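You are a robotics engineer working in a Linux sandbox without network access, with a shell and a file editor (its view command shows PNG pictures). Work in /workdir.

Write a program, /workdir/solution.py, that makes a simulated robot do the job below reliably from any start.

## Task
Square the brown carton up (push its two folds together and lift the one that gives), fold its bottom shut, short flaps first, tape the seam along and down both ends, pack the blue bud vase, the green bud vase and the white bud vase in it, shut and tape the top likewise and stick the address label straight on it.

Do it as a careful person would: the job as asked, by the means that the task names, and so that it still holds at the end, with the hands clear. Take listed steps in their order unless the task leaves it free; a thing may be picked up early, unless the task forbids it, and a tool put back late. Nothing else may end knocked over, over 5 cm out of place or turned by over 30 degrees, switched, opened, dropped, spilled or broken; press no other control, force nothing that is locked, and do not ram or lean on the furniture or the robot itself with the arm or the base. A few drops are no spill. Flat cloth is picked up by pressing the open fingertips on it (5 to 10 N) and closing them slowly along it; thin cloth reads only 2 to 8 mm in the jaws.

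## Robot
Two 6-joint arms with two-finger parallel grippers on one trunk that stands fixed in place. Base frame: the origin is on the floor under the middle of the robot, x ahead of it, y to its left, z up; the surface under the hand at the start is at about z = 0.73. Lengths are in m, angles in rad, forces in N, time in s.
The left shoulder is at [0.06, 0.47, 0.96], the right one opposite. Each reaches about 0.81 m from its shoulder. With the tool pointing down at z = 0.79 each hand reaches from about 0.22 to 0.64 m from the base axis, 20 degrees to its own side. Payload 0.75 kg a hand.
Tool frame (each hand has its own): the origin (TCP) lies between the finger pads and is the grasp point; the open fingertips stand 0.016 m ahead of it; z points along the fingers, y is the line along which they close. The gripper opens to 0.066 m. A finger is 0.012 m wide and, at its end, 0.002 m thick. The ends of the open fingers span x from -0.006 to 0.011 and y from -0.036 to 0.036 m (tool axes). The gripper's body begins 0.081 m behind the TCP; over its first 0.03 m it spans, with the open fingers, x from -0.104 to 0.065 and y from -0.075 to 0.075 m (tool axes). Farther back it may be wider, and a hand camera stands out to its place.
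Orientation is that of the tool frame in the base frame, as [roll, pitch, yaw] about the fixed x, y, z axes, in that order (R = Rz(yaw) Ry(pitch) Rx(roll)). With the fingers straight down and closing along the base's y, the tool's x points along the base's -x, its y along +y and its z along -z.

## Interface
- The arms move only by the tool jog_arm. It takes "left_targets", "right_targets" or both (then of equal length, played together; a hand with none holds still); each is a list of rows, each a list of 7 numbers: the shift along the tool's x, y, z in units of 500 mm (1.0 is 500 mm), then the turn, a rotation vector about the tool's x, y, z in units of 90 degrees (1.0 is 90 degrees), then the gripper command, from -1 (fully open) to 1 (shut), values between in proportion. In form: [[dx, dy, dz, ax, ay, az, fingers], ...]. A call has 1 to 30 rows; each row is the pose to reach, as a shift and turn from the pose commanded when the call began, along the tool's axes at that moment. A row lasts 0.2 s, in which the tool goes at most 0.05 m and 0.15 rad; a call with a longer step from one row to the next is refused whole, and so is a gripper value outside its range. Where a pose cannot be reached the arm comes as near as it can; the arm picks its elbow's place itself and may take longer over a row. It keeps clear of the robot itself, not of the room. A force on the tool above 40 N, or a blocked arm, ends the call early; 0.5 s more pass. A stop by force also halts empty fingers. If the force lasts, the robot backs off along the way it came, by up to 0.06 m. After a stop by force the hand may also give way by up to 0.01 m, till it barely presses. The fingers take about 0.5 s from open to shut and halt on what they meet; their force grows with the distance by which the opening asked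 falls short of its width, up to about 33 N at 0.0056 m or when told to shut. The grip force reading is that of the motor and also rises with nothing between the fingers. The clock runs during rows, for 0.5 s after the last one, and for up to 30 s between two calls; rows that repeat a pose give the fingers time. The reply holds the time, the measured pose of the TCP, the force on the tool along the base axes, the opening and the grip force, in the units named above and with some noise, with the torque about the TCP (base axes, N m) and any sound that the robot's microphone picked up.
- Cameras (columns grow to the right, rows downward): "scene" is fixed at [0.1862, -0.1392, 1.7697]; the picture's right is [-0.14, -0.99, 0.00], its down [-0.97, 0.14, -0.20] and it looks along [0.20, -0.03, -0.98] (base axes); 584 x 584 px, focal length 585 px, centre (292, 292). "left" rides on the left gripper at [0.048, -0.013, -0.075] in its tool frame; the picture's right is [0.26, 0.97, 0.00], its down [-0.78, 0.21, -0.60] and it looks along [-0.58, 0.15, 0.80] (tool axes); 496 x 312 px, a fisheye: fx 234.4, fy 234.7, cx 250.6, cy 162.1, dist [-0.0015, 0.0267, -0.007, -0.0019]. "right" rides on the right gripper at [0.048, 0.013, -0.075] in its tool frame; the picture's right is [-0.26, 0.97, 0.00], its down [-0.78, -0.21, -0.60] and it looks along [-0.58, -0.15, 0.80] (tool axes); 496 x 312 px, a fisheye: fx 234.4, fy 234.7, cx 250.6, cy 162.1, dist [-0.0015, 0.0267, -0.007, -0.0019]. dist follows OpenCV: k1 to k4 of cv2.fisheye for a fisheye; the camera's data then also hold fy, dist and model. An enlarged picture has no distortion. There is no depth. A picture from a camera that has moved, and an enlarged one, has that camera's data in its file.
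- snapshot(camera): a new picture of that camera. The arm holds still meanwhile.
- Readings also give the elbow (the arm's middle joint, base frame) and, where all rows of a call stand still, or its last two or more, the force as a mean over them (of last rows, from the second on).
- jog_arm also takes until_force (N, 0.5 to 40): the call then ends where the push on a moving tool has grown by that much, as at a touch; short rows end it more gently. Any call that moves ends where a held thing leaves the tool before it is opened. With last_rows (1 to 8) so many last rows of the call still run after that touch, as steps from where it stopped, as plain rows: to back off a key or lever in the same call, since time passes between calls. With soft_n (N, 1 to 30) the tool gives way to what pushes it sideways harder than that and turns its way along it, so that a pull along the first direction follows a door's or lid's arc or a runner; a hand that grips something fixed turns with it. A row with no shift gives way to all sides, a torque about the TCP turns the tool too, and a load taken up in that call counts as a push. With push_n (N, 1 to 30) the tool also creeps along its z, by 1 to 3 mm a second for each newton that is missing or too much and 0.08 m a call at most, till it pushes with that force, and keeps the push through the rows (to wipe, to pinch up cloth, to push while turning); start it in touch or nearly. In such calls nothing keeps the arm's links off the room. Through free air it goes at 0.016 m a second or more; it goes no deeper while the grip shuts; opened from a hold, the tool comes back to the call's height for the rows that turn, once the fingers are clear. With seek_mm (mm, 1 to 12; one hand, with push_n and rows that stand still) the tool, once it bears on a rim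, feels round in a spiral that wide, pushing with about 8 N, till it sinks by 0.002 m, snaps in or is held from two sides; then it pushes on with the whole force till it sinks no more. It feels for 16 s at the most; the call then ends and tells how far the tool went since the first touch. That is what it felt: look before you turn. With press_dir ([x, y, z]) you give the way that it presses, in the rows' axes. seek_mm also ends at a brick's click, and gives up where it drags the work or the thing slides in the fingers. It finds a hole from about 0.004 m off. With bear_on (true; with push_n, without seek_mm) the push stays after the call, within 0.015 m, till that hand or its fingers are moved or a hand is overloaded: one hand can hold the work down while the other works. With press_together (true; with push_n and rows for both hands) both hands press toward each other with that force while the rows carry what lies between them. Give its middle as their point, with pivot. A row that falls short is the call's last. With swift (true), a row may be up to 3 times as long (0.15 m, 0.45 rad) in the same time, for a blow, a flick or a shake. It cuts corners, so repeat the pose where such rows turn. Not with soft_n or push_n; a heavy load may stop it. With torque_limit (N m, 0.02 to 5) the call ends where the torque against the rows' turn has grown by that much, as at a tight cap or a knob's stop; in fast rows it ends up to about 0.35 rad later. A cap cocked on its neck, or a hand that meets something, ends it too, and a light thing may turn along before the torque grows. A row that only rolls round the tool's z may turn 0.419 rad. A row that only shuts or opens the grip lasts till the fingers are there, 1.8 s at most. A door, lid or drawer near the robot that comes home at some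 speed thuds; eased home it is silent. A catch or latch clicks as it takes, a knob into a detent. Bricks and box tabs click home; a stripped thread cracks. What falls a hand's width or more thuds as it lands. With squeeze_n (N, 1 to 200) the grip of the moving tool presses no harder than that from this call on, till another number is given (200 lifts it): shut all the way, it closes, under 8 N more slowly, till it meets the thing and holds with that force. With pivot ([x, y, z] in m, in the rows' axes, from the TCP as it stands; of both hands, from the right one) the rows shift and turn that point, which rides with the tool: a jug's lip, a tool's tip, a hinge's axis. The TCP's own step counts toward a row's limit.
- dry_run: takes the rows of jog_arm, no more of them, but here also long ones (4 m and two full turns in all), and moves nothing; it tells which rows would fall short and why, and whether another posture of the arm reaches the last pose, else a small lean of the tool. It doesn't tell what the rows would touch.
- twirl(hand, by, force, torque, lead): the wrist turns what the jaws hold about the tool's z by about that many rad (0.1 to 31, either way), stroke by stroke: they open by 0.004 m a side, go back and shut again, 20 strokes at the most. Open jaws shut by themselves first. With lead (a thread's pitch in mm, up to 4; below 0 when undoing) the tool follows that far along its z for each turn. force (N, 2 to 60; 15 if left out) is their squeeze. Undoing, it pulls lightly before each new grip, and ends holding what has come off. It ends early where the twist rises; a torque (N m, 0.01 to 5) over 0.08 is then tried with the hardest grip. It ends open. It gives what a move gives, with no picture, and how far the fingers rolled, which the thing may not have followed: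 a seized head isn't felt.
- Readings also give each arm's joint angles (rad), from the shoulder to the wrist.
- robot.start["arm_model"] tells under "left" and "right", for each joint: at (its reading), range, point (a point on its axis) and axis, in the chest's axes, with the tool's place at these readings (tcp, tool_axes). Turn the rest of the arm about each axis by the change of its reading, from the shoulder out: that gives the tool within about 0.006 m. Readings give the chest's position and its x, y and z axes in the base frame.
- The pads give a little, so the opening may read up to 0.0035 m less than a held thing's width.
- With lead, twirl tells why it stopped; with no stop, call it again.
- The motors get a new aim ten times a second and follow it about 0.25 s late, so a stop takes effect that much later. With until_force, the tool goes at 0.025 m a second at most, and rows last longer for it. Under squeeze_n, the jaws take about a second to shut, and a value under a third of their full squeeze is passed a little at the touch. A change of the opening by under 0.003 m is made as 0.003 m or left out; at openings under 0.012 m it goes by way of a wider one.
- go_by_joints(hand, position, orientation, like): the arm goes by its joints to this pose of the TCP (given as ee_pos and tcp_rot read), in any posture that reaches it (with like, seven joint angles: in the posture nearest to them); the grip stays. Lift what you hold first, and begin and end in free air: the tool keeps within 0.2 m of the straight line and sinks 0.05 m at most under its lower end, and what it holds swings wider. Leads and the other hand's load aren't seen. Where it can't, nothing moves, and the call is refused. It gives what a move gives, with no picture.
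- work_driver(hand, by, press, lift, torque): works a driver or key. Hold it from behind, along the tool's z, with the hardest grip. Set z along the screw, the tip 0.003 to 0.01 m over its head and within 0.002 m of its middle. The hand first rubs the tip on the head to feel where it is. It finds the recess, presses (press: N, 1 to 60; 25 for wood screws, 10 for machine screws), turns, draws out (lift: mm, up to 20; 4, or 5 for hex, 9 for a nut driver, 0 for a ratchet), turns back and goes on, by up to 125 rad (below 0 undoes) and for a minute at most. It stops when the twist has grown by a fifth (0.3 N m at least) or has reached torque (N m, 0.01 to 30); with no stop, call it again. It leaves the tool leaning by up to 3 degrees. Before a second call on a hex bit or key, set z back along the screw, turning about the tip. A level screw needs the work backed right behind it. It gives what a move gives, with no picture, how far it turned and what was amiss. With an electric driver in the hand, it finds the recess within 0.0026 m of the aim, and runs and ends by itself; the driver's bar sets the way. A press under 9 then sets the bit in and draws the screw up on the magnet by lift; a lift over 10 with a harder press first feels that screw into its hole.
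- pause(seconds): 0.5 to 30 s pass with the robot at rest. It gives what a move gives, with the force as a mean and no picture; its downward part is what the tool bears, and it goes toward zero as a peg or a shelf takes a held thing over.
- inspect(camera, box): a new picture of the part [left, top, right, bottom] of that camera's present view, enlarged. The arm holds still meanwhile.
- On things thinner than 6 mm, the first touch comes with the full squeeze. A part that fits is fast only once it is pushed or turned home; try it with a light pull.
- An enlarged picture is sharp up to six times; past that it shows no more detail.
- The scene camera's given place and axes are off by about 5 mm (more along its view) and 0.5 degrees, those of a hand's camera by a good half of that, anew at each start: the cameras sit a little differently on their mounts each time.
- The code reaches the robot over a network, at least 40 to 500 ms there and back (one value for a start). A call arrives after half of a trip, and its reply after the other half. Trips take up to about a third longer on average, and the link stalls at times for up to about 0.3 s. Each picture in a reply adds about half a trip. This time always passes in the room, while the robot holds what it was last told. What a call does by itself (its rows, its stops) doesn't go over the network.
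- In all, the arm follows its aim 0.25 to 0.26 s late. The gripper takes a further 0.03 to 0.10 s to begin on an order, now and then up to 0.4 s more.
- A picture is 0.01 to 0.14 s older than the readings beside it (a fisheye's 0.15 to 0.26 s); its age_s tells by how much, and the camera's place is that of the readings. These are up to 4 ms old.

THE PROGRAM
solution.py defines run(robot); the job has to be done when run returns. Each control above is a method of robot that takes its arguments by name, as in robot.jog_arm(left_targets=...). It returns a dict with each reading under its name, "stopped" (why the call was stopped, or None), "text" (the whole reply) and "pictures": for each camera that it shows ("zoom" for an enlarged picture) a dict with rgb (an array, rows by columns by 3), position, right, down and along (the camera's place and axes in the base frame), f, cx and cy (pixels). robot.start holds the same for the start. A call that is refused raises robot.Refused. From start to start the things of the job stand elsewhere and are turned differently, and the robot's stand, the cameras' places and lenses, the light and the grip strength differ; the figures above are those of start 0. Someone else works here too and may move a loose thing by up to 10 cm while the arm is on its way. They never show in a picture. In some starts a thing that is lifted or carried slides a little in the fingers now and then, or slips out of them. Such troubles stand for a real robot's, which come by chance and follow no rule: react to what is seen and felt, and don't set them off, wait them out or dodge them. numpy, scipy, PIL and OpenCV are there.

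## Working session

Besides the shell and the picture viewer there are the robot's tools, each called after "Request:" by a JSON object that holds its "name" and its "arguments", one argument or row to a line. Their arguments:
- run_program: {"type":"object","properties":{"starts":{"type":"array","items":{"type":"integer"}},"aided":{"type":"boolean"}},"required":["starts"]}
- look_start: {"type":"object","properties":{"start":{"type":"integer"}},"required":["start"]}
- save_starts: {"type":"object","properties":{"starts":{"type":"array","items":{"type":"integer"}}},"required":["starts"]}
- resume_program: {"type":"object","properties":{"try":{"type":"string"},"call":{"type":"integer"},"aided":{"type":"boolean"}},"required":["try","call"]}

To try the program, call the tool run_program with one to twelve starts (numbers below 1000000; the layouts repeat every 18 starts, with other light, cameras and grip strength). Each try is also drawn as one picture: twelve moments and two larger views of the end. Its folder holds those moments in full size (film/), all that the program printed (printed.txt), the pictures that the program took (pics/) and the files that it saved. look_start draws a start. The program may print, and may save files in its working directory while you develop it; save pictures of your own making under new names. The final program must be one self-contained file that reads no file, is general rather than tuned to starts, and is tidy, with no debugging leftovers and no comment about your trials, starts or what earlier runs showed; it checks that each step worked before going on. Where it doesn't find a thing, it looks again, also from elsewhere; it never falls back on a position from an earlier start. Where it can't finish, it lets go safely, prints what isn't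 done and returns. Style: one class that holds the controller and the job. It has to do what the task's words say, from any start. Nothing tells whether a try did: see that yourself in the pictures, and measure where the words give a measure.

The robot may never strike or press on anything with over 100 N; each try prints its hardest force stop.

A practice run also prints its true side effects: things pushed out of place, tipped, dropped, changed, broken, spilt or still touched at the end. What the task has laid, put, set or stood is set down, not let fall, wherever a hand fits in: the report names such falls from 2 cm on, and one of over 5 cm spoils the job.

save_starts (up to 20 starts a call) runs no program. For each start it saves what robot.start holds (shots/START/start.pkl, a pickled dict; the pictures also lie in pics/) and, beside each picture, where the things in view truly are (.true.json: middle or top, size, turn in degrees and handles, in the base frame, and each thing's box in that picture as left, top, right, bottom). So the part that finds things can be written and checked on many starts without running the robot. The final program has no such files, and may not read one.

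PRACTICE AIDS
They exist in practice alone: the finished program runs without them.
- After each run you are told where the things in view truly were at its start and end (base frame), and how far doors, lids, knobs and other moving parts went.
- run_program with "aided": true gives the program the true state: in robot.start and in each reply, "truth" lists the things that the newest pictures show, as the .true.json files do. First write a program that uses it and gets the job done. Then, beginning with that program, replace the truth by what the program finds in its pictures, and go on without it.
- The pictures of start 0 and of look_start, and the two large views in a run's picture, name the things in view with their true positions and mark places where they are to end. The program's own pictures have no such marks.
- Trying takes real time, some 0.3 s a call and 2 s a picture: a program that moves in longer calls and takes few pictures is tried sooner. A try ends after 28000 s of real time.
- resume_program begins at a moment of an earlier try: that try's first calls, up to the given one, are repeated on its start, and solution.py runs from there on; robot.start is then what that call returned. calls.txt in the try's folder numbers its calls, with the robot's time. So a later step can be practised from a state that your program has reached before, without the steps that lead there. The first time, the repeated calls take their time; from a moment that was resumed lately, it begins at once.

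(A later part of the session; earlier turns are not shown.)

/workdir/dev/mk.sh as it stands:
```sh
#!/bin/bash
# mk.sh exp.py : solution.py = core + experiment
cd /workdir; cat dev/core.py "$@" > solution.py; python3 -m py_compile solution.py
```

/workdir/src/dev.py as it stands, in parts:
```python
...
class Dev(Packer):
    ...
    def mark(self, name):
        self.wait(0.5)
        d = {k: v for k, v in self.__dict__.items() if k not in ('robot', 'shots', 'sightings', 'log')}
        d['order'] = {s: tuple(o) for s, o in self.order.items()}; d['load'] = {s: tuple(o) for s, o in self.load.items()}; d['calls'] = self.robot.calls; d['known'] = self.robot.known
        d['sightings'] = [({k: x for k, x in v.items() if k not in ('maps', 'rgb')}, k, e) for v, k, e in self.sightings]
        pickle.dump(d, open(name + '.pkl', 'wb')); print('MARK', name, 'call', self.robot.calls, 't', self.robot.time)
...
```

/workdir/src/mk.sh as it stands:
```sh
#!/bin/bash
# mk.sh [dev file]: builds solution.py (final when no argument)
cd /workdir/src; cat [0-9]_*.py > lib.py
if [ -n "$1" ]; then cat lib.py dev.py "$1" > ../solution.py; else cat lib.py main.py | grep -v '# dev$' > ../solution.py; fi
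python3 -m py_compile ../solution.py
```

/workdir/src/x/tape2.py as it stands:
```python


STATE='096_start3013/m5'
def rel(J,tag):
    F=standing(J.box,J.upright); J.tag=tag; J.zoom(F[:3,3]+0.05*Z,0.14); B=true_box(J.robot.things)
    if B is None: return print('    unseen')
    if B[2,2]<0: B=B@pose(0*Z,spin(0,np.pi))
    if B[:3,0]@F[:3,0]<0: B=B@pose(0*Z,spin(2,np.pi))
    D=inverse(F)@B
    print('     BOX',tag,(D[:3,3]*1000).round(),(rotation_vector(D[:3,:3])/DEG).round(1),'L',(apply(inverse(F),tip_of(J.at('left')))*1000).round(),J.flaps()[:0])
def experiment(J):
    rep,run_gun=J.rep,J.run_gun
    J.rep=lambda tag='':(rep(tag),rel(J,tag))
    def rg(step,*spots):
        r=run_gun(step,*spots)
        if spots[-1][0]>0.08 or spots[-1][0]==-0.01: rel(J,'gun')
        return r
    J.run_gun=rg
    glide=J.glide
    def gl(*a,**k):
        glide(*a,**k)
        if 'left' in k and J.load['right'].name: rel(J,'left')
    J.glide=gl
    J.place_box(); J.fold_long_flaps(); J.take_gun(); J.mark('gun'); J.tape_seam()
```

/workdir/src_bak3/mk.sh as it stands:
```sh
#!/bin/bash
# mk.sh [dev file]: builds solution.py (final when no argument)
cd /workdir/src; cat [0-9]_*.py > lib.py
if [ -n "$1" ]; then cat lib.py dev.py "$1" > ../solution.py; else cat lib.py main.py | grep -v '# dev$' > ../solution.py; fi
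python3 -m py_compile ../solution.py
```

Request:
{"name": "resume_program", "arguments": {
  "try": "096_start3013",
  "call": 269,
  "aided": true
}}

```text
start 3013: the program ran to its end; ended at 534 s after 70 calls; force stops 0; side effects: parcel back bottom is still touched; parcel front bottom is still touched; parcel gun is still touched; picture: runs/097_start3013/film.png
truly, at the start (base frame, m): brown carton middle [0.394, -0.246, 0.732], turned -107.0 degrees; bud vase middle [0.431, -0.011, 0.777], turned -81.0 degrees; brown carton inside top [0.354, -0.233, 0.798], turned -107.0 degrees; bud vase middle [0.408, 0.083, 0.777], turned -81.0 degrees; bud vase middle [0.339, 0.018, 0.777], turned -81.0 degrees; address label middle [0.542, -0.048, 0.805], turned -86.0 degrees; vase board middle [0.381, 0.03, 0.736], turned 99.0 degrees; brown carton left bottom flap middle [0.331, -0.189, 0.738], turned to 0.0 degrees (shut 90.0, open 0.0); brown carton left wall middle [0.405, -0.212, 0.738], turned to 2.0 degrees (shut 90.0, open 0.0); brown carton front bottom flap middle [0.317, -0.221, 0.732], turned to 0.0 degrees (shut 90.0, open 0.0); brown carton left top flap middle [0.479, -0.236, 0.738], turned to 0.0 degrees (shut 90.0, open 0.0); brown carton front top flap middle [0.472, -0.27, 0.732], turned to 0.0 degrees (shut 90.0, open 0.0); brown carton back wall middle [0.355, -0.37, 0.74], turned to 178.0 degrees (shut 90.0, open 0.0); brown carton back bottom flap middle [0.278, -0.345, 0.74], turned to 0.0 degrees (shut 90.0, open 0.0); brown carton back top flap middle [0.433, -0.394, 0.74], turned to 0.0 degrees (shut 90.0, open 0.0); brown carton right bottom flap middle [0.271, -0.38, 0.734], turned to -0.0 degrees (shut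 90.0, open 0.0)
truly, at the end (base frame, m): brown carton middle [0.353, -0.262, 0.844], turned -35.0 degrees; bud vase middle [0.431, -0.011, 0.777], turned -81.0 degrees; brown carton inside top [0.391, -0.207, 0.886], turned -35.0 degrees; bud vase middle [0.408, 0.083, 0.777], turned -81.0 degrees; bud vase middle [0.339, 0.018, 0.777], turned -81.0 degrees; address label middle [0.542, -0.048, 0.805], turned -86.0 degrees; brown carton left bottom flap middle [0.336, -0.17, 0.888], turned to 90.5 degrees (shut 90.0, open 0.0); brown carton front bottom flap middle [0.372, -0.234, 0.892], turned to 90.4 degrees (shut 90.0, open 0.0); brown carton back bottom flap middle [0.415, -0.182, 0.892], turned to 90.4 degrees (shut 90.0, open 0.0); red tape gun middle [0.435, -0.631, 0.873], turned 11.0 degrees; brown carton left wall middle [0.31, -0.15, 0.844], turned to 87.6 degrees (shut 90.0, open 0.0); brown carton back wall middle [0.434, -0.155, 0.844], turned to 92.4 degrees (shut 90.0, open 0.0); brown carton right bottom flap middle [0.45, -0.247, 0.888], turned to 91.1 degrees (shut 90.0, open 0.0); brown carton left top flap middle [0.311, -0.15, 0.766], turned to 1.2 degrees (shut 90.0, open 0.0); brown carton right wall middle [0.477, -0.267, 0.844], turned to 87.6 degrees (shut 90.0, open 0.0); brown carton front top flap middle [0.354, -0.261, 0.763], turned to 1.8 degrees (shut 90.0, open 0.0)
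truly, parts that move: brown carton left bottom flap turns from 90 (shut) to 0 (open) degrees: 0 at the start, 0 to 142.5 on the way, 90.5 at the end; brown carton left wall turns from 90 (shut) to 0 (open) degrees: 2 at the start, 2 to 135.1 on the way, 87.6 at the end; brown carton front bottom flap turns from 90 (shut) to 0 (open) degrees: 0 at the start, -24.4 to 90.4 on the way, 90.4 at the end; brown carton left top flap turns from 90 (shut) to 0 (open) degrees: 0 at the start, 0 to 2.5 on the way, 1.2 at the end; brown carton front top flap turns from 90 (shut) to 0 (open) degrees: 0 at the start, 0 to 1.9 on the way, 1.8 at the end; brown carton back wall turns from 90 (shut) to 0 (open) degrees: 178 at the start, 45 to 178 on the way, 92.4 at the end; brown carton back bottom flap turns from 90 (shut) to 0 (open) degrees: 0 at the start, -22.7 to 90.4 on the way, 90.4 at the end; brown carton back top flap turns from 90 (shut) to 0 (open) degrees: 0 at the start, -0.6 to 0.8 on the way, -0.5 at the end
Traceback (most recent call last):
  File "solution.py", line 2195, in run
    try: experiment(job)
         ~~~~~~~~~~^^^^^
  File "solution.py", line 2222, in experiment
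    J.place_box(); J.fold_long_flaps(); J.take_gun(); J.mark('gun'); J.tape_seam()
                                                      ~~~~~~^^^^^^^
  File "solution.py", line 2147, in mark
    pickle.dump(d, open(name + '.pkl', 'wb')); print('MARK', name, 'call', self.robot.calls, 't', self.robot.time)
    ~~~~~~~~~~~^^^^^^^^^^^^^^^^^^^^^^^^^^^^^^
AttributeError: Can't get local object 'experiment.<locals>.<lambda>'

end 533.7 calls 339 real 51 step 5
```

```bash
cd /workdir; grep -E "BOX|gun \[ *0.(1|08)|MARK" runs/097_start3013/log.txt | sed -e 's/  */ /g' -e "s/heard: //g" | cut -c1-150
```

```text
 BOX long [ 2. -7. -0.] [ 0.1 -0.1 -2.2] L [ 23. -15. 53.] 
 BOX two [ 2. -7. -0.] [ 0.1 -0.1 -2.2] L [41. 3. 53.] 
 BOX held [ 2. -7. -0.] [ 0.1 -0.1 -2.2] L [44. 2. 54.] 
 pickle.dump(d, open(name + '.pkl', 'wb')); print('MARK', name, 'call', self.robot.calls, 't', self.robot.time)
```

```bash
cd /workdir/src; sed -i "s/if k not in ('robot', 'shots', 'sightings', 'log')}/if k not in ('robot', 'shots', 'sightings', 'log') and not callable(v)}/" dev.py; ./mk.sh x/tape2.py
```

```text
(no output)
```

Request:
{"name": "resume_program", "arguments": {
  "try": "096_start3013",
  "call": 269,
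  "aided": true
}}

```text
start 3013: the program ran to its end; ended at 618 s after 137 calls; force stops 0; side effects: parcel gun is still touched; picture: runs/098_start3013/film.png
truly, at the start (base frame, m): brown carton middle [0.394, -0.246, 0.732], turned -107.0 degrees; bud vase middle [0.431, -0.011, 0.777], turned -81.0 degrees; brown carton inside top [0.354, -0.233, 0.798], turned -107.0 degrees; bud vase middle [0.408, 0.083, 0.777], turned -81.0 degrees; bud vase middle [0.339, 0.018, 0.777], turned -81.0 degrees; address label middle [0.542, -0.048, 0.805], turned -86.0 degrees; vase board middle [0.381, 0.03, 0.736], turned 99.0 degrees; brown carton left bottom flap middle [0.331, -0.189, 0.738], turned to 0.0 degrees (shut 90.0, open 0.0); brown carton left wall middle [0.405, -0.212, 0.738], turned to 2.0 degrees (shut 90.0, open 0.0); brown carton front bottom flap middle [0.317, -0.221, 0.732], turned to 0.0 degrees (shut 90.0, open 0.0); brown carton left top flap middle [0.479, -0.236, 0.738], turned to 0.0 degrees (shut 90.0, open 0.0); brown carton front top flap middle [0.472, -0.27, 0.732], turned to 0.0 degrees (shut 90.0, open 0.0); brown carton back wall middle [0.355, -0.37, 0.74], turned to 178.0 degrees (shut 90.0, open 0.0); brown carton back bottom flap middle [0.278, -0.345, 0.74], turned to 0.0 degrees (shut 90.0, open 0.0); brown carton back top flap middle [0.433, -0.394, 0.74], turned to 0.0 degrees (shut 90.0, open 0.0); brown carton right bottom flap middle [0.271, -0.38, 0.734], turned to -0.0 degrees (shut 90.0, open 0.0)
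truly, at the end (base frame, m): brown carton middle [0.326, -0.192, 0.844], turned -37.0 degrees; bud vase middle [0.431, -0.011, 0.777], turned -81.0 degrees; brown carton inside top [0.364, -0.142, 0.892], turned -37.0 degrees; bud vase middle [0.408, 0.083, 0.777], turned -81.0 degrees; bud vase middle [0.339, 0.018, 0.777], turned -81.0 degrees; address label middle [0.542, -0.048, 0.805], turned -86.0 degrees; red tape gun middle [0.271, -0.163, 1.103], turned -23.0 degrees; brown carton back bottom flap middle [0.387, -0.118, 0.9], turned to 90.4 degrees (shut 90.0, open 0.0); brown carton back wall middle [0.409, -0.088, 0.856], turned to 92.1 degrees (shut 90.0, open 0.0); brown carton right bottom flap middle [0.421, -0.183, 0.893], turned to 90.7 degrees (shut 90.0, open 0.0); brown carton left bottom flap middle [0.31, -0.103, 0.894], turned to 90.1 degrees (shut 90.0, open 0.0); brown carton front bottom flap middle [0.343, -0.169, 0.894], turned to 90.3 degrees (shut 90.0, open 0.0); brown carton right wall middle [0.449, -0.201, 0.85], turned to 87.9 degrees (shut 90.0, open 0.0); brown carton back top flap middle [0.413, -0.083, 0.775], turned to 1.1 degrees (shut 90.0, open 0.0); brown carton left wall middle [0.286, -0.079, 0.85], turned to 87.9 degrees (shut 90.0, open 0.0); label feeder middle [0.574, -0.046, 0.767], turned -86.0 degrees
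truly, parts that move: brown carton left bottom flap turns from 90 (shut) to 0 (open) degrees: 0 at the start, 0 to 90.7 on the way, 90.1 at the end; brown carton left wall turns from 90 (shut) to 0 (open) degrees: 2 at the start, 2 to 88.9 on the way, 87.9 at the end; brown carton front bottom flap turns from 90 (shut) to 0 (open) degrees: 0 at the start, -10.7 to 90.4 on the way, 90.3 at the end; brown carton left top flap turns from 90 (shut) to 0 (open) degrees: 0 at the start, 0 to 1.3 on the way, 1.1 at the end; brown carton front top flap turns from 90 (shut) to 0 (open) degrees: 0 at the start, 0 to 2.2 on the way, 1.6 at the end; brown carton back wall turns from 90 (shut) to 0 (open) degrees: 178 at the start, 91.1 to 178 on the way, 92.1 at the end; brown carton back bottom flap turns from 90 (shut) to 0 (open) degrees: 0 at the start, -10.1 to 90.4 on the way, 90.4 at the end; brown carton back top flap turns from 90 (shut) to 0 (open) degrees: 0 at the start, -0.7 to 2.5 on the way, 1.1 at the end
end 618.1 calls 406 real 116 step 5
```

```bash
cd /workdir; grep -E "BOX|gun \[ *0.(1|08)|MARK" runs/098_start3013/log.txt | sed -e 's/  */ /g' -e "s/heard: //g" | cut -c1-150
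```

```text
 BOX long [ 3. -6. -0.] [ 0.1 -0.1 -1.6] L [ 23. -14. 53.] 
 BOX two [ 3. -6. -0.] [ 0.1 -0.1 -1.6] L [41. 3. 53.] 
 BOX held [ 3. -6. -0.] [ 0.1 -0.1 -1.6] L [44. 2. 53.] 
MARK gun call 339 t 533.3
 BOX gun [ 3. -7. -0.] [ 0.1 -0.1 -1.4] L [45. 2. 53.] 
 BOX gun [ 3. -7. -0.] [ 0.1 -0.1 -1.4] L [45. 2. 53.] 
 BOX left [ 3. -7. -0.] [ 0.1 -0.1 -1.4] L [39. 3. 74.] 
 BOX left [ 3. -7. -0.] [ 0.1 0. -1.5] L [ 20. -49. 74.] 
 BOX left [ 2. -7. -0.] [ 0.1 0. -1.4] L [ 20. -51. 51.] 
 BOX aside [ 2. -7. -0.] [ 0.1 0. -1.4] L [ 20. -51. 51.] 
 gun [ 0.083 0.015 59. 0. 6. ] [ 0.082 -0.001 0.015] ['rip']
 BOX gun [ 3. -8. -0.] [ 0.1 0. -1.6] L [ 20. -51. 51.] 
 gun [ 0.083 0.015 59. 2. 3. ] [ 0.082 -0.001 0.015] []
 BOX gun [ 3. -8. -0.] [ 0.1 0. -1.6] L [ 20. -52. 51.] 
 gun [ 0.123 0.017 40. ] [0.122 0. 0.019] []
 BOX gun [ 3. -8. -0.] [ 0.1 0. -1.6] L [ 20. -52. 51.] 
 BOX left [ 2. 20. -0.] [ 0.1 0. -1.4] L [ 21. -23. 51.] 
 BOX left [ 3. 18. -0.] [ 0.1 0. -1.6] L [ 21. -25. 52.] 
 BOX in [ 3. 18. -0.] [ 0.1 0. -1.7] L [ 21. -25. 52.] 
 gun [ 0.116 -0.011 32. -7. 3. ] [ 0.111 0.001 -0.01 ] []
 BOX gun [ 3. 18. -0.] [ 0.1 0. -1.6] L [ 21. -26. 52.] 
 gun [ 0.116 -0.011 32. -10. 3. ] [ 0.108 0.003 -0.011] []
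 BOX gun [ 3. 17. -0.] [ 0.1 0. -1.5] L [ 21. -26. 52.] 
 gun [ 0.116 -0.011 32. -13. 3. ] [ 0.103 0.007 -0.011] ['rip']
 BOX gun [ 3. 17. -0.] [ 0.1 0.1 -1.4] L [ 21. -27. 52.] 
 gun [ 0.123 -0.023 30. ] [ 0.121 0.003 -0.021] []
 BOX gun [ 3. 17. -0.] [ 0.1 0.1 -1.4] L [ 21. -27. 52.] 
 gun [ 0.116 -0.023 30. -14. 3. ] [ 0.102 0.007 -0.025] []
 BOX gun [ 3. 17. -0.] [ 0.1 0. -1.5] L [ 21. -27. 52.] 
 gun [ 0.123 -0.032 30. ] [ 0.122 0.001 -0.029] ['rip']
 BOX gun [ 4. 17. -0.] [ 0.1 0. -1.4] L [ 21. -27. 52.] 
 gun [ 0.116 -0.032 30. -14. 3. ] [ 0.102 0.006 -0.032] []
 BOX gun [ 4. 17. -0.] [ 0.1 0.1 -1.4] L [ 22. -27. 52.] 
 gun [ 0.19 0.036 45. ] [0.189 0. 0.037] ['snap']
 BOX gun [ 4. 17. -0.] [ 0.1 0. -1.4] L [ 22. -27. 52.] 
 BOX ended [ 4. 17. -0.] [ 0.1 0. -1.4] L [ 22. -27. 52.] 
 BOX left [ 34. -85. 9.] [-6.1 -0. -2.9] L [ 18. -149. 131.] 
```

```bash
cd /workdir && ls && ls src src/x && wc -l src/*.py
```

```text
__pycache__
dev
pics
runs
shots
solution.py
src
src_bak1
src_bak2
src_bak3
start0
view
src:
1_base.py
2_models.py
3_vision.py
4_calibration.py
5_moves.py
6_control.py
7_find.py
8_stages.py
9_job.py
dev.py
e1.py
ed.py
lib.py
main.py
mk.sh
sites.pkl
t1.py
t10.py
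t11.py
t12.py
t13.py
t14.py
t15.py
t16.py
t17.py
t18.py
t19.py
t2.py
t20.py
t21.py
t22.py
t23.py
t24.py
t25.py
t26.py
t27.py
t28.py
t29.py
t3.py
t30.py
t31.py
t4.py
t5.py
t6.py
t7.py
t8.py
t9.py
t_util.py
x

src/x:
all.py
flaps.py
label.py
open.py
pack.py
short.py
square.py
survey.py
tape.py
tape2.py
top.py
turn1.py
   277 src/1_base.py
   127 src/2_models.py
   204 src/3_vision.py
    49 src/4_calibration.py
   347 src/5_moves.py
   270 src/6_control.py
   163 src/7_find.py
   507 src/8_stages.py
   116 src/9_job.py
   138 src/dev.py
     8 src/e1.py
     4 src/ed.py
  2060 src/lib.py
     3 src/main.py
     9 src/t1.py
     6 src/t10.py
    14 src/t11.py
    11 src/t12.py
    20 src/t13.py
    31 src/t14.py
    13 src/t15.py
    23 src/t16.py
    10 src/t17.py
     7 src/t18.py
    13 src/t19.py
    14 src/t2.py
    17 src/t20.py
    37 src/t21.py
    28 src/t22.py
    17 src/t23.py
    16 src/t24.py
     9 src/t25.py
    14 src/t26.py
    13 src/t27.py
    33 src/t28.py
     5 src/t29.py
    15 src/t3.py
     6 src/t30.py
     5 src/t31.py
    15 src/t4.py
    19 src/t5.py
    13 src/t6.py
     5 src/t7.py
    29 src/t8.py
     7 src/t9.py
    30 src/t_util.py
  4777 total
```

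```bash
cd /workdir/src && cat 1_base.py 2_models.py
```

```text
"""Squares a flat carton, shuts and tapes its bottom, packs three vases, shuts and tapes its top and labels it.

The carton's frame has its origin in the middle of the carton, x along the seam toward the near end,
y toward the front wall (the right arm's side) and z along the tube.
"""
import itertools
import re
from collections import namedtuple
from contextlib import suppress
from functools import partial

import cv2
import numpy as np
from scipy.optimize import least_squares
from scipy.spatial.transform import Rotation

DEG = np.pi / 180
X, Y, Z = np.eye(3)
SIDES = ('left', 'right')
TABLE = 0.73

# Arms
SIGN = {'left': -1.0, 'right': 1.0}
SHOULDER = {'left': np.array([0.06, 0.47, 0.96]), 'right': np.array([0.06, -0.47, 0.96])}
UPPER_ARM, ELBOW_BEND, FOREARM, HAND = 0.30594, 0.1962, 0.3, 0.1997
JOINT_LOW = np.array([-3.054, -1.815, 0.035, -3.054, -1.8326, -3.054])
JOINT_HIGH = np.array([3.054, 1.2217, 3.1067, 3.054, 2.199, 3.054])
JOINT_FRICTION = np.array([0.003, 0.009, 0.009, 0.0033, 0.0048, 0.004])
LOAD_FRICTION = np.array([0, 0.487, 0, 0, 0, 0])
JOINT_STIFFNESS = np.array([140.0, 265, 227, 50, 50, 15])
TIP, WIDE = 0.016, 0.066

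# Carton: half of its inner length and width, half heights at the long and short hinges, flap and card
HALF_L, HALF_W, LONG_H, SHORT_H, FLAP, CARD = 0.1, 0.065, 0.048, 0.0445, 0.066, 0.0035
FLAT_SKEW = 2 * DEG


# ---------------------------------------------------------------- geometry

def spin(axis, angle):
    """Rotation about a base axis; an array of angles gives an array of rotations."""
    i, j = (axis + 1) % 3, (axis + 2) % 3
    R = np.zeros(np.shape(angle) + (3, 3))
    R[..., axis, axis] = 1
    R[..., i, i] = R[..., j, j] = np.cos(angle)
    R[..., j, i] = np.sin(angle)
    R[..., i, j] = -R[..., j, i]
    return R


def pose(position, R=np.eye(3)):
    T = np.zeros(np.shape(R)[:-2] + (4, 4))
    T[..., :3, :3], T[..., :3, 3], T[..., 3, 3] = R, position, 1
    return T


def level(x, y, z, yaw):
    return pose([x, y, z], spin(2, yaw))


def inverse(T):
    return pose(-T[:3, :3].T @ T[:3, 3], T[:3, :3].T)


def apply(T, points):
    """Points given in the frame T (or in each of an array of frames), in the frame that T is given in."""
    points = np.asarray(points, float)
    if T.ndim == 2:
        return points @ T[:3, :3].T + T[:3, 3]
    return points @ T[:, :3, :3].transpose(0, 2, 1) + T[:, None, :3, 3]


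def shifted(T, offset):
    return pose(T[:3, 3] + offset, T[:3, :3])


def split(waypoint):
    """Pose and push of a waypoint, which is a pose alone or a pose with a force to push with."""
    return waypoint if isinstance(waypoint, tuple) else (waypoint, np.zeros(3))


def carry(T, waypoints):
    """Waypoints given in the frame T, in the frame that T is given in."""
    return [(T @ place, T[:3, :3] @ push) for place, push in map(split, waypoints)]


def raised(waypoint, height):
    return shifted(split(waypoint)[0], height * Z)


def twist(vector):
    """The pose for a shift and a rotation vector."""
    return pose(vector[:3], Rotation.from_rotvec(vector[3:]).as_matrix())


def rotation_vector(R):
    return Rotation.from_matrix(R).as_rotvec()


def norm(v):
    return np.linalg.norm(v, axis=-1)


def unit(v):
    return np.asarray(v, float) / (norm(v)[..., None] + 1e-12)


def wrap(angle):
    return (angle + np.pi) % (2 * np.pi) - np.pi


def bearing(v):
    return np.arctan2(v[1], v[0])


def toward(heading):
    return np.array([np.cos(heading), np.sin(heading), 0.0])


def apart(A, B):
    """Distance and angle between two poses."""
    return norm(A[:3, 3] - B[:3, 3]), np.arccos(np.clip((np.sum(A[:3, :3] * B[:3, :3]) - 1) / 2, -1, 1))


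def between(A, B, count):
    """So many poses on the straight way from A to B, B being the last."""
    parts = np.arange(1, count + 1)[:, None] / count
    turns = Rotation.from_rotvec(parts * rotation_vector(A[:3, :3].T @ B[:3, :3])).as_matrix()
    return list(pose(A[:3, 3] + parts * (B[:3, 3] - A[:3, 3]), A[:3, :3] @ turns))


def filled(waypoints):
    """The poses of waypoints, with more on the straight ways between them."""
    poses = [split(waypoint)[0] for waypoint in waypoints]
    return poses[:1] + [T for A, B in zip(poses, poses[1:]) for T in between(A, B, 1 + int(np.divide(apart(A, B), (0.04, 0.15)).max()))]


def tool(heading, pitch, roll=0.0):
    """Orientation of a tool that points toward a heading, pitch degrees below level; at roll 0 its camera is under it."""
    return spin(2, heading) @ spin(1, (90 + pitch) * DEG) @ spin(2, roll * DEG)


def tip_at(point, R, x=0.003, y=0.0):
    """Tool pose that brings the spot (x, y) of the fingers' end to a point."""
    return pose(np.asarray(point) - R @ [x, y, TIP], R)


def tip_of(T, x=0.003, y=0.0):
    return apply(T, [x, y, TIP])


# ---------------------------------------------------------------- kinematics

def chain(side, q):
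    """Tool pose, elbow, wrist and joint axes of a posture, or of an array of postures."""
    s, q = SIGN[side], np.asarray(q).T
    waist = spin(2, s * q[0])
    elbow = SHOULDER[side] + (waist @ spin(1, q[1] + ELBOW_BEND))[..., 2] * UPPER_ARM
    fore = waist @ spin(1, q[1] + q[2])
    wrist = elbow + fore[..., 2] * FOREARM
    rolled = fore @ spin(2, s * q[3])
    R = rolled @ spin(1, q[4]) @ spin(2, s * q[5])
    axes = [s * waist[..., 2], waist[..., 1], waist[..., 1], s * fore[..., 2], rolled[..., 1], s * R[..., 2]]
    return pose(wrist + R[..., 2] * HAND, R), elbow, wrist, np.array(axes)


def forward(side, q):
    return chain(side, q)[0]


def postures(side, T):
    """The joint angles that give a tool pose: with the wrist bent either way, or none."""
    wrist = T[:3, 3] - HAND * T[:3, 2] - SHOULDER[side]
    cosine = (wrist @ wrist - UPPER_ARM ** 2 - FOREARM ** 2) / (2 * UPPER_ARM * FOREARM)
    if abs(cosine) > 0.975:
        return []
    s, waist, bend = SIGN[side], bearing(wrist), np.arccos(cosine)
    shoulder = (np.arctan2(norm(wrist[:2]), wrist[2]) - ELBOW_BEND
                - np.arctan2(FOREARM * np.sin(bend), UPPER_ARM + FOREARM * cosine))
    M = (spin(2, waist) @ spin(1, shoulder + bend + ELBOW_BEND)).T @ T[:3, :3]
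    a, b, c = np.arctan2(M[1, 2], M[0, 2]), np.arccos(np.clip(M[2, 2], -1, 1)), np.arctan2(M[2, 1], -M[2, 0])
    arm = [s * waist, shoulder, bend + ELBOW_BEND]
    return [np.array(arm + [s * a, b, s * c]), np.array(arm + [s * wrap(a + np.pi), -b, s * wrap(c + np.pi)])]


def give(side, q, force, load):
    """How far the soft joints yield to the arm's weight, to a push with that force and to a load (mass, centre)."""
    T, elbow, wrist, axes = chain(side, q)
    pivots = np.array([SHOULDER[side], SHOULDER[side], elbow, wrist, wrist, wrist])
    upper, fore, hand = elbow - SHOULDER[side], wrist - elbow, T[:3, 3] - wrist
    arms = np.array([0 * Z, 0.059 * upper + 0.046 * fore + 0.012 * hand, 0.019 * fore + 0.008 * hand,
                     0.055 * hand, 0.04 * hand, 0 * Z])
    moments = np.cross(T[:3, 3] - pivots, force) + np.cross(apply(T, load[1]) - pivots, 9.81 * load[0] * Z)
    return np.sum(axes * (np.cross(arms, Z) + moments / JOINT_STIFFNESS[:, None]), axis=1)


def grid(*ranges):
    return np.array(list(itertools.product(*ranges)), float)


def hand_points(side, opening):
    """Points on the outside of a hand, in its tool frame."""
    half = 500 * opening
    fingers = [grid((back, 0, front), (-y - half, -half, half, y + half), [z])
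               for back, front, y, z in ((-1, 7, 2, 16), (-10, 12, 10, 0), (-19, 19, 24, -24), (-28, 28, 32, -50))]
    rail = [grid((-20, 0, 20), (-76, -52, 52, 76), (-70, -98)), grid((-40, 30), (-26, 0, 26), (-70, -98))]
    camera = grid((42, 65), (4 * SIGN[side], 24 * SIGN[side]), (-68, -92))
    housing = grid((-112, -92, -72, -50), (-28, 0, 28), (-94, -134))
    wrist = grid((-32, 0, 32), (-32, 0, 32), (-134, -165, -200, -230))
    return np.vstack(fingers + rail + [camera, housing, wrist]) / 1000


HAND_BALLS = np.array([[0, 0, -0.025], [0, -0.045, -0.085], [0, 0.045, -0.085], [-0.08, 0, -0.114],
                       [0.053, 0, -0.08], [0, 0, -0.14], [0, 0, -0.2]])
BALL_RADII = np.array([0.045, 0.045, 0.045, 0.047, 0.03, 0.05, 0.05] + [0.05] * 5 + [0.06] * 4)


def arm_balls(side, q):
    """Centres of the balls that cover an arm, for an array of postures."""
    T, elbow, wrist, _ = chain(side, q)
    fore = [wrist + (elbow - wrist) * part for part in (0.2, 0.4, 0.6, 0.8, 1.0)]
    upper = [elbow + (SHOULDER[side] - elbow) * part for part in (0.25, 0.5, 0.75, 1.0)]
    return np.concatenate([apply(T, HAND_BALLS), np.stack(fore + upper, axis=1)], axis=1)


def block_distance(block, points):
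    """Distance of points from a block (pose, half sizes, or radius and half height); negative inside it."""
    local = (points - block[0][:3, 3]) @ block[0][:3, :3]
    if len(block[1]) == 2:
        local = np.stack([norm(local[..., :2]), local[..., 2]], axis=-1)
    over = np.abs(local) - block[1]
    return norm(np.maximum(over, 0)) + np.minimum(over.max(axis=-1), 0)


def follow(side, q, poses):
    """Postures for a row of poses, each the nearest to the one before; None if a pose is out of reach."""
    found = []
    for T in poses:
        options = postures(side, T)
        if not options:
            return None
        for option in options:
            option[3::2] = q[3::2] + wrap(option[3::2] - q[3::2])
        q = options[np.abs(np.array(options) - q).sum(axis=1).argmin()]
        found.append(q)
    return np.array(found)


def ease(qs):
    """How far (rad) postures stay from the joints' ends, from a straight arm and from a straight wrist."""
    qs = np.atleast_2d(qs)
    flipped = np.ptp(np.sign(qs[:, 4])) > 0
    return min((qs - JOINT_LOW).min(), (JOINT_HIGH - qs).min(), qs[:, 2].min() - 0.55,
               -0.1 if flipped else np.abs(qs[:, 4]).min() - 0.08)


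def easiest(side, waypoints):
    """The postures that take an arm through waypoints with the most ease; None if there are none."""
    poses = [split(waypoint)[0] for waypoint in waypoints]
    ways = [follow(side, q, poses) for q in postures(side, poses[0])]
    ways = [qs for qs in ways if qs is not None]
    return max(ways, key=lambda qs: min(ease(qs), 0.3) + 0.01 * np.sign(qs[0, 4])) if ways else None


def room(side, qs, blocks, points):
    """Distance of an arm, whose hand has these points, from each block (rows) in each posture (columns)."""
    hand, balls = apply(forward(side, qs), points), arm_balls(side, qs)[:, 6:-3]
    return np.array([np.minimum(block_distance(block, hand).min(axis=1),
                                (block_distance(block, balls) - BALL_RADII[6:-3]).min(axis=1)) for block in blocks])


def arm_gap(left, right):
    """Distance between the arms for each pair of postures."""
    spans = norm(arm_balls('left', left)[:, :, None] - arm_balls('right', right)[:, None])
    return (spans - BALL_RADII - BALL_RADII[:, None]).min(axis=(1, 2))


# ---------------------------------------------------------------- shapes of the things, each a list of convex solids

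CUBE = grid((0, 1), (0, 1), (0, 1))
RING = np.array([toward(angle) for angle in np.arange(20) * np.pi / 10])
VASE_HEIGHT, VASE_RADIUS, BOARD_TOP, LABEL_Z = 0.07, 0.0265, TABLE + 0.012, TABLE + 0.075
LABEL_HALF = np.array([0.051, 0.03, 0.0001])
BOARD_HALF, FEEDER_HALF = np.array([0.095, 0.085, 0.006]), np.array([0.06, 0.06, 0.0375])
GUN_Z = TABLE + 0.029
GUN_HUB, GUN_HANDLE = np.array([-0.106, 0.06, 0.0]), np.array([-0.227, 0.033, 0.0])


def brick(centre, half):
    return np.asarray(centre) + (2 * CUBE - 1) * half


def drum(centre, *rings):
    """A round solid through the rings (radius, height)."""
    return np.vstack([centre + RING * radius + Z * height for radius, height in rings])


def placed(T, solids):
    return [apply(T, solid) for solid in solids]


def carton(skew, upper, lower):
    """Walls and flaps in the carton's frame; the flaps' angles, inward, go near, front, far, back."""
    u, v = X * HALF_L, toward(skew) * HALF_W
    corners, solids = [u - v, u + v, v - u, -u - v, u - v], []
    for k in range(4):
        start, edge, height = corners[k], corners[k + 1] - corners[k], LONG_H if k % 2 else SHORT_H
        along = edge / np.hypot(edge[0], edge[1])
        out = np.array([along[1], -along[0], 0])
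        solids.append(start - Z * height + CUBE @ [edge, 2 * height * Z, out * CARD])
        for up, angle in ((Z, upper[k]), (-Z, lower[k])):
            reach, face = up * np.cos(angle) - out * np.sin(angle), out * np.cos(angle) + up * np.sin(angle)
            hinge = start + along * 0.004 + (out - face) * CARD / 2 + up * height
            solids.append(hinge + CUBE @ [edge - along * 0.008, reach * FLAP, face * CARD])
    return solids


def lying(x, y, yaw, skew):
    """Frame of a carton that lies on a long wall; its upper flaps are those toward the robot."""
    return pose([x, y, TABLE + CARD + HALF_W * np.sin(skew)], spin(2, yaw) @ spin(0, np.pi / 2))


FLAT_CARTON = carton(FLAT_SKEW, np.zeros(4), np.zeros(4))


def flat_shape(p):
    return placed(lying(*p, FLAT_SKEW), FLAT_CARTON)


def tube_shape(p, shut):
    return placed(lying(*p), carton(p[3], np.zeros(4), np.full(4, np.pi / 2 * shut)))


def standing(p, upright):
    """Frame of a carton (x, y, yaw) that stands on its shut bottom, or else on the edges of its open top flaps."""
    return level(p[0], p[1], TABLE + LONG_H + (CARD / 2 if upright else FLAP), p[2])


def box_shape(p, upright):
    """A standing carton: x, y, yaw, skew and the angles of its four upper flaps."""
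    return placed(standing(p, upright), carton(p[3], p[4:8], np.full(4, np.pi / 2 * upright)))


def board_shape(p):
    return placed(level(p[0], p[1], TABLE + BOARD_HALF[2], p[2]), [brick(0 * Z, BOARD_HALF)])


def feeder_shape(p):
    return placed(level(p[0], p[1], (TABLE + LABEL_Z) / 2, p[2]), [brick(0 * Z, FEEDER_HALF)])


def label_shape(p):
    return placed(level(p[0], p[1], LABEL_Z, p[2]), [brick(0 * Z, LABEL_HALF)])


def held_label_shape(p):
    """The free part of a label that the hand holds: place and yaw of its far end, its lean and that end's height."""
    return placed(level(p[0], p[1], p[4], p[2]) @ pose(0 * Z, spin(1, p[3])), [brick(-0.034 * X, LABEL_HALF * [2 / 3, 1, 1])])


# The red parts of the tape gun. Its frame lies in the roller, x toward the nose, z out of the hub.
GUN_RED = [drum(GUN_HUB, (0.037, 0.0235), (0.037, 0.0245)),
           np.vstack([GUN_HANDLE + octant * ([0.0575, 0.0035, 0.009] + 0.007 * unit(CUBE[1:7])) for octant in 2 * CUBE - 1])]


def gun_shape(p):
    return placed(level(p[0], p[1], GUN_Z, p[2]), GUN_RED)


GLAZE = [drum(0 * Z, (0.0215, 0.025), (0.0232, 0.032), (0.0208, 0.042), (0.0143, 0.051), (0.008, 0.056)),
         drum(0 * Z, (0.0088, 0.056), (0.0088, 0.064)), drum(0 * Z, (0.0112, 0.0685), (0.0112, 0.07))]


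def vase_shape(foot, colour):
    """The glazed part of a vase; below it is a brown sleeve. The darker the glaze, the more of its edge is lost in gloss."""
    swell = {'blue': 1.0, 'green': 1.035, 'white': 1.095}[colour]
    return [solid * [swell, swell, 1] + foot for solid in GLAZE]


def vase_blocks(foot):
    return [(pose(foot + 0.022 * Z), (VASE_RADIUS, 0.022)), (pose(foot + 0.055 * Z), (0.014, 0.015))]


def board_blocks(p):
    return [(level(p[0], p[1], TABLE + BOARD_HALF[2], p[2]), BOARD_HALF)]


def feeder_blocks(p):
    frame = level(p[0], p[1], LABEL_Z, p[2])
    return [(frame @ pose([0.032, 0, -FEEDER_HALF[2]]), FEEDER_HALF), (frame, LABEL_HALF)]


def gun_blocks(p):
    frame = level(p[0], p[1], GUN_Z, p[2])
    return [(frame @ pose(GUN_HUB), (0.056, 0.03)), (frame @ pose([-0.22, 0.03, 0]), (0.075, 0.018, 0.03)),
            (frame @ pose([-0.03, 0.01, 0]), (0.045, 0.028, 0.03))]


def carton_blocks(solids, frame):
    """A block round the carton's solids, along the axes of a frame."""
    corners = apply(inverse(frame), np.vstack(solids))
    return [(frame @ pose((corners.min(axis=0) + corners.max(axis=0)) / 2), np.ptp(corners, axis=0) / 2)]
```

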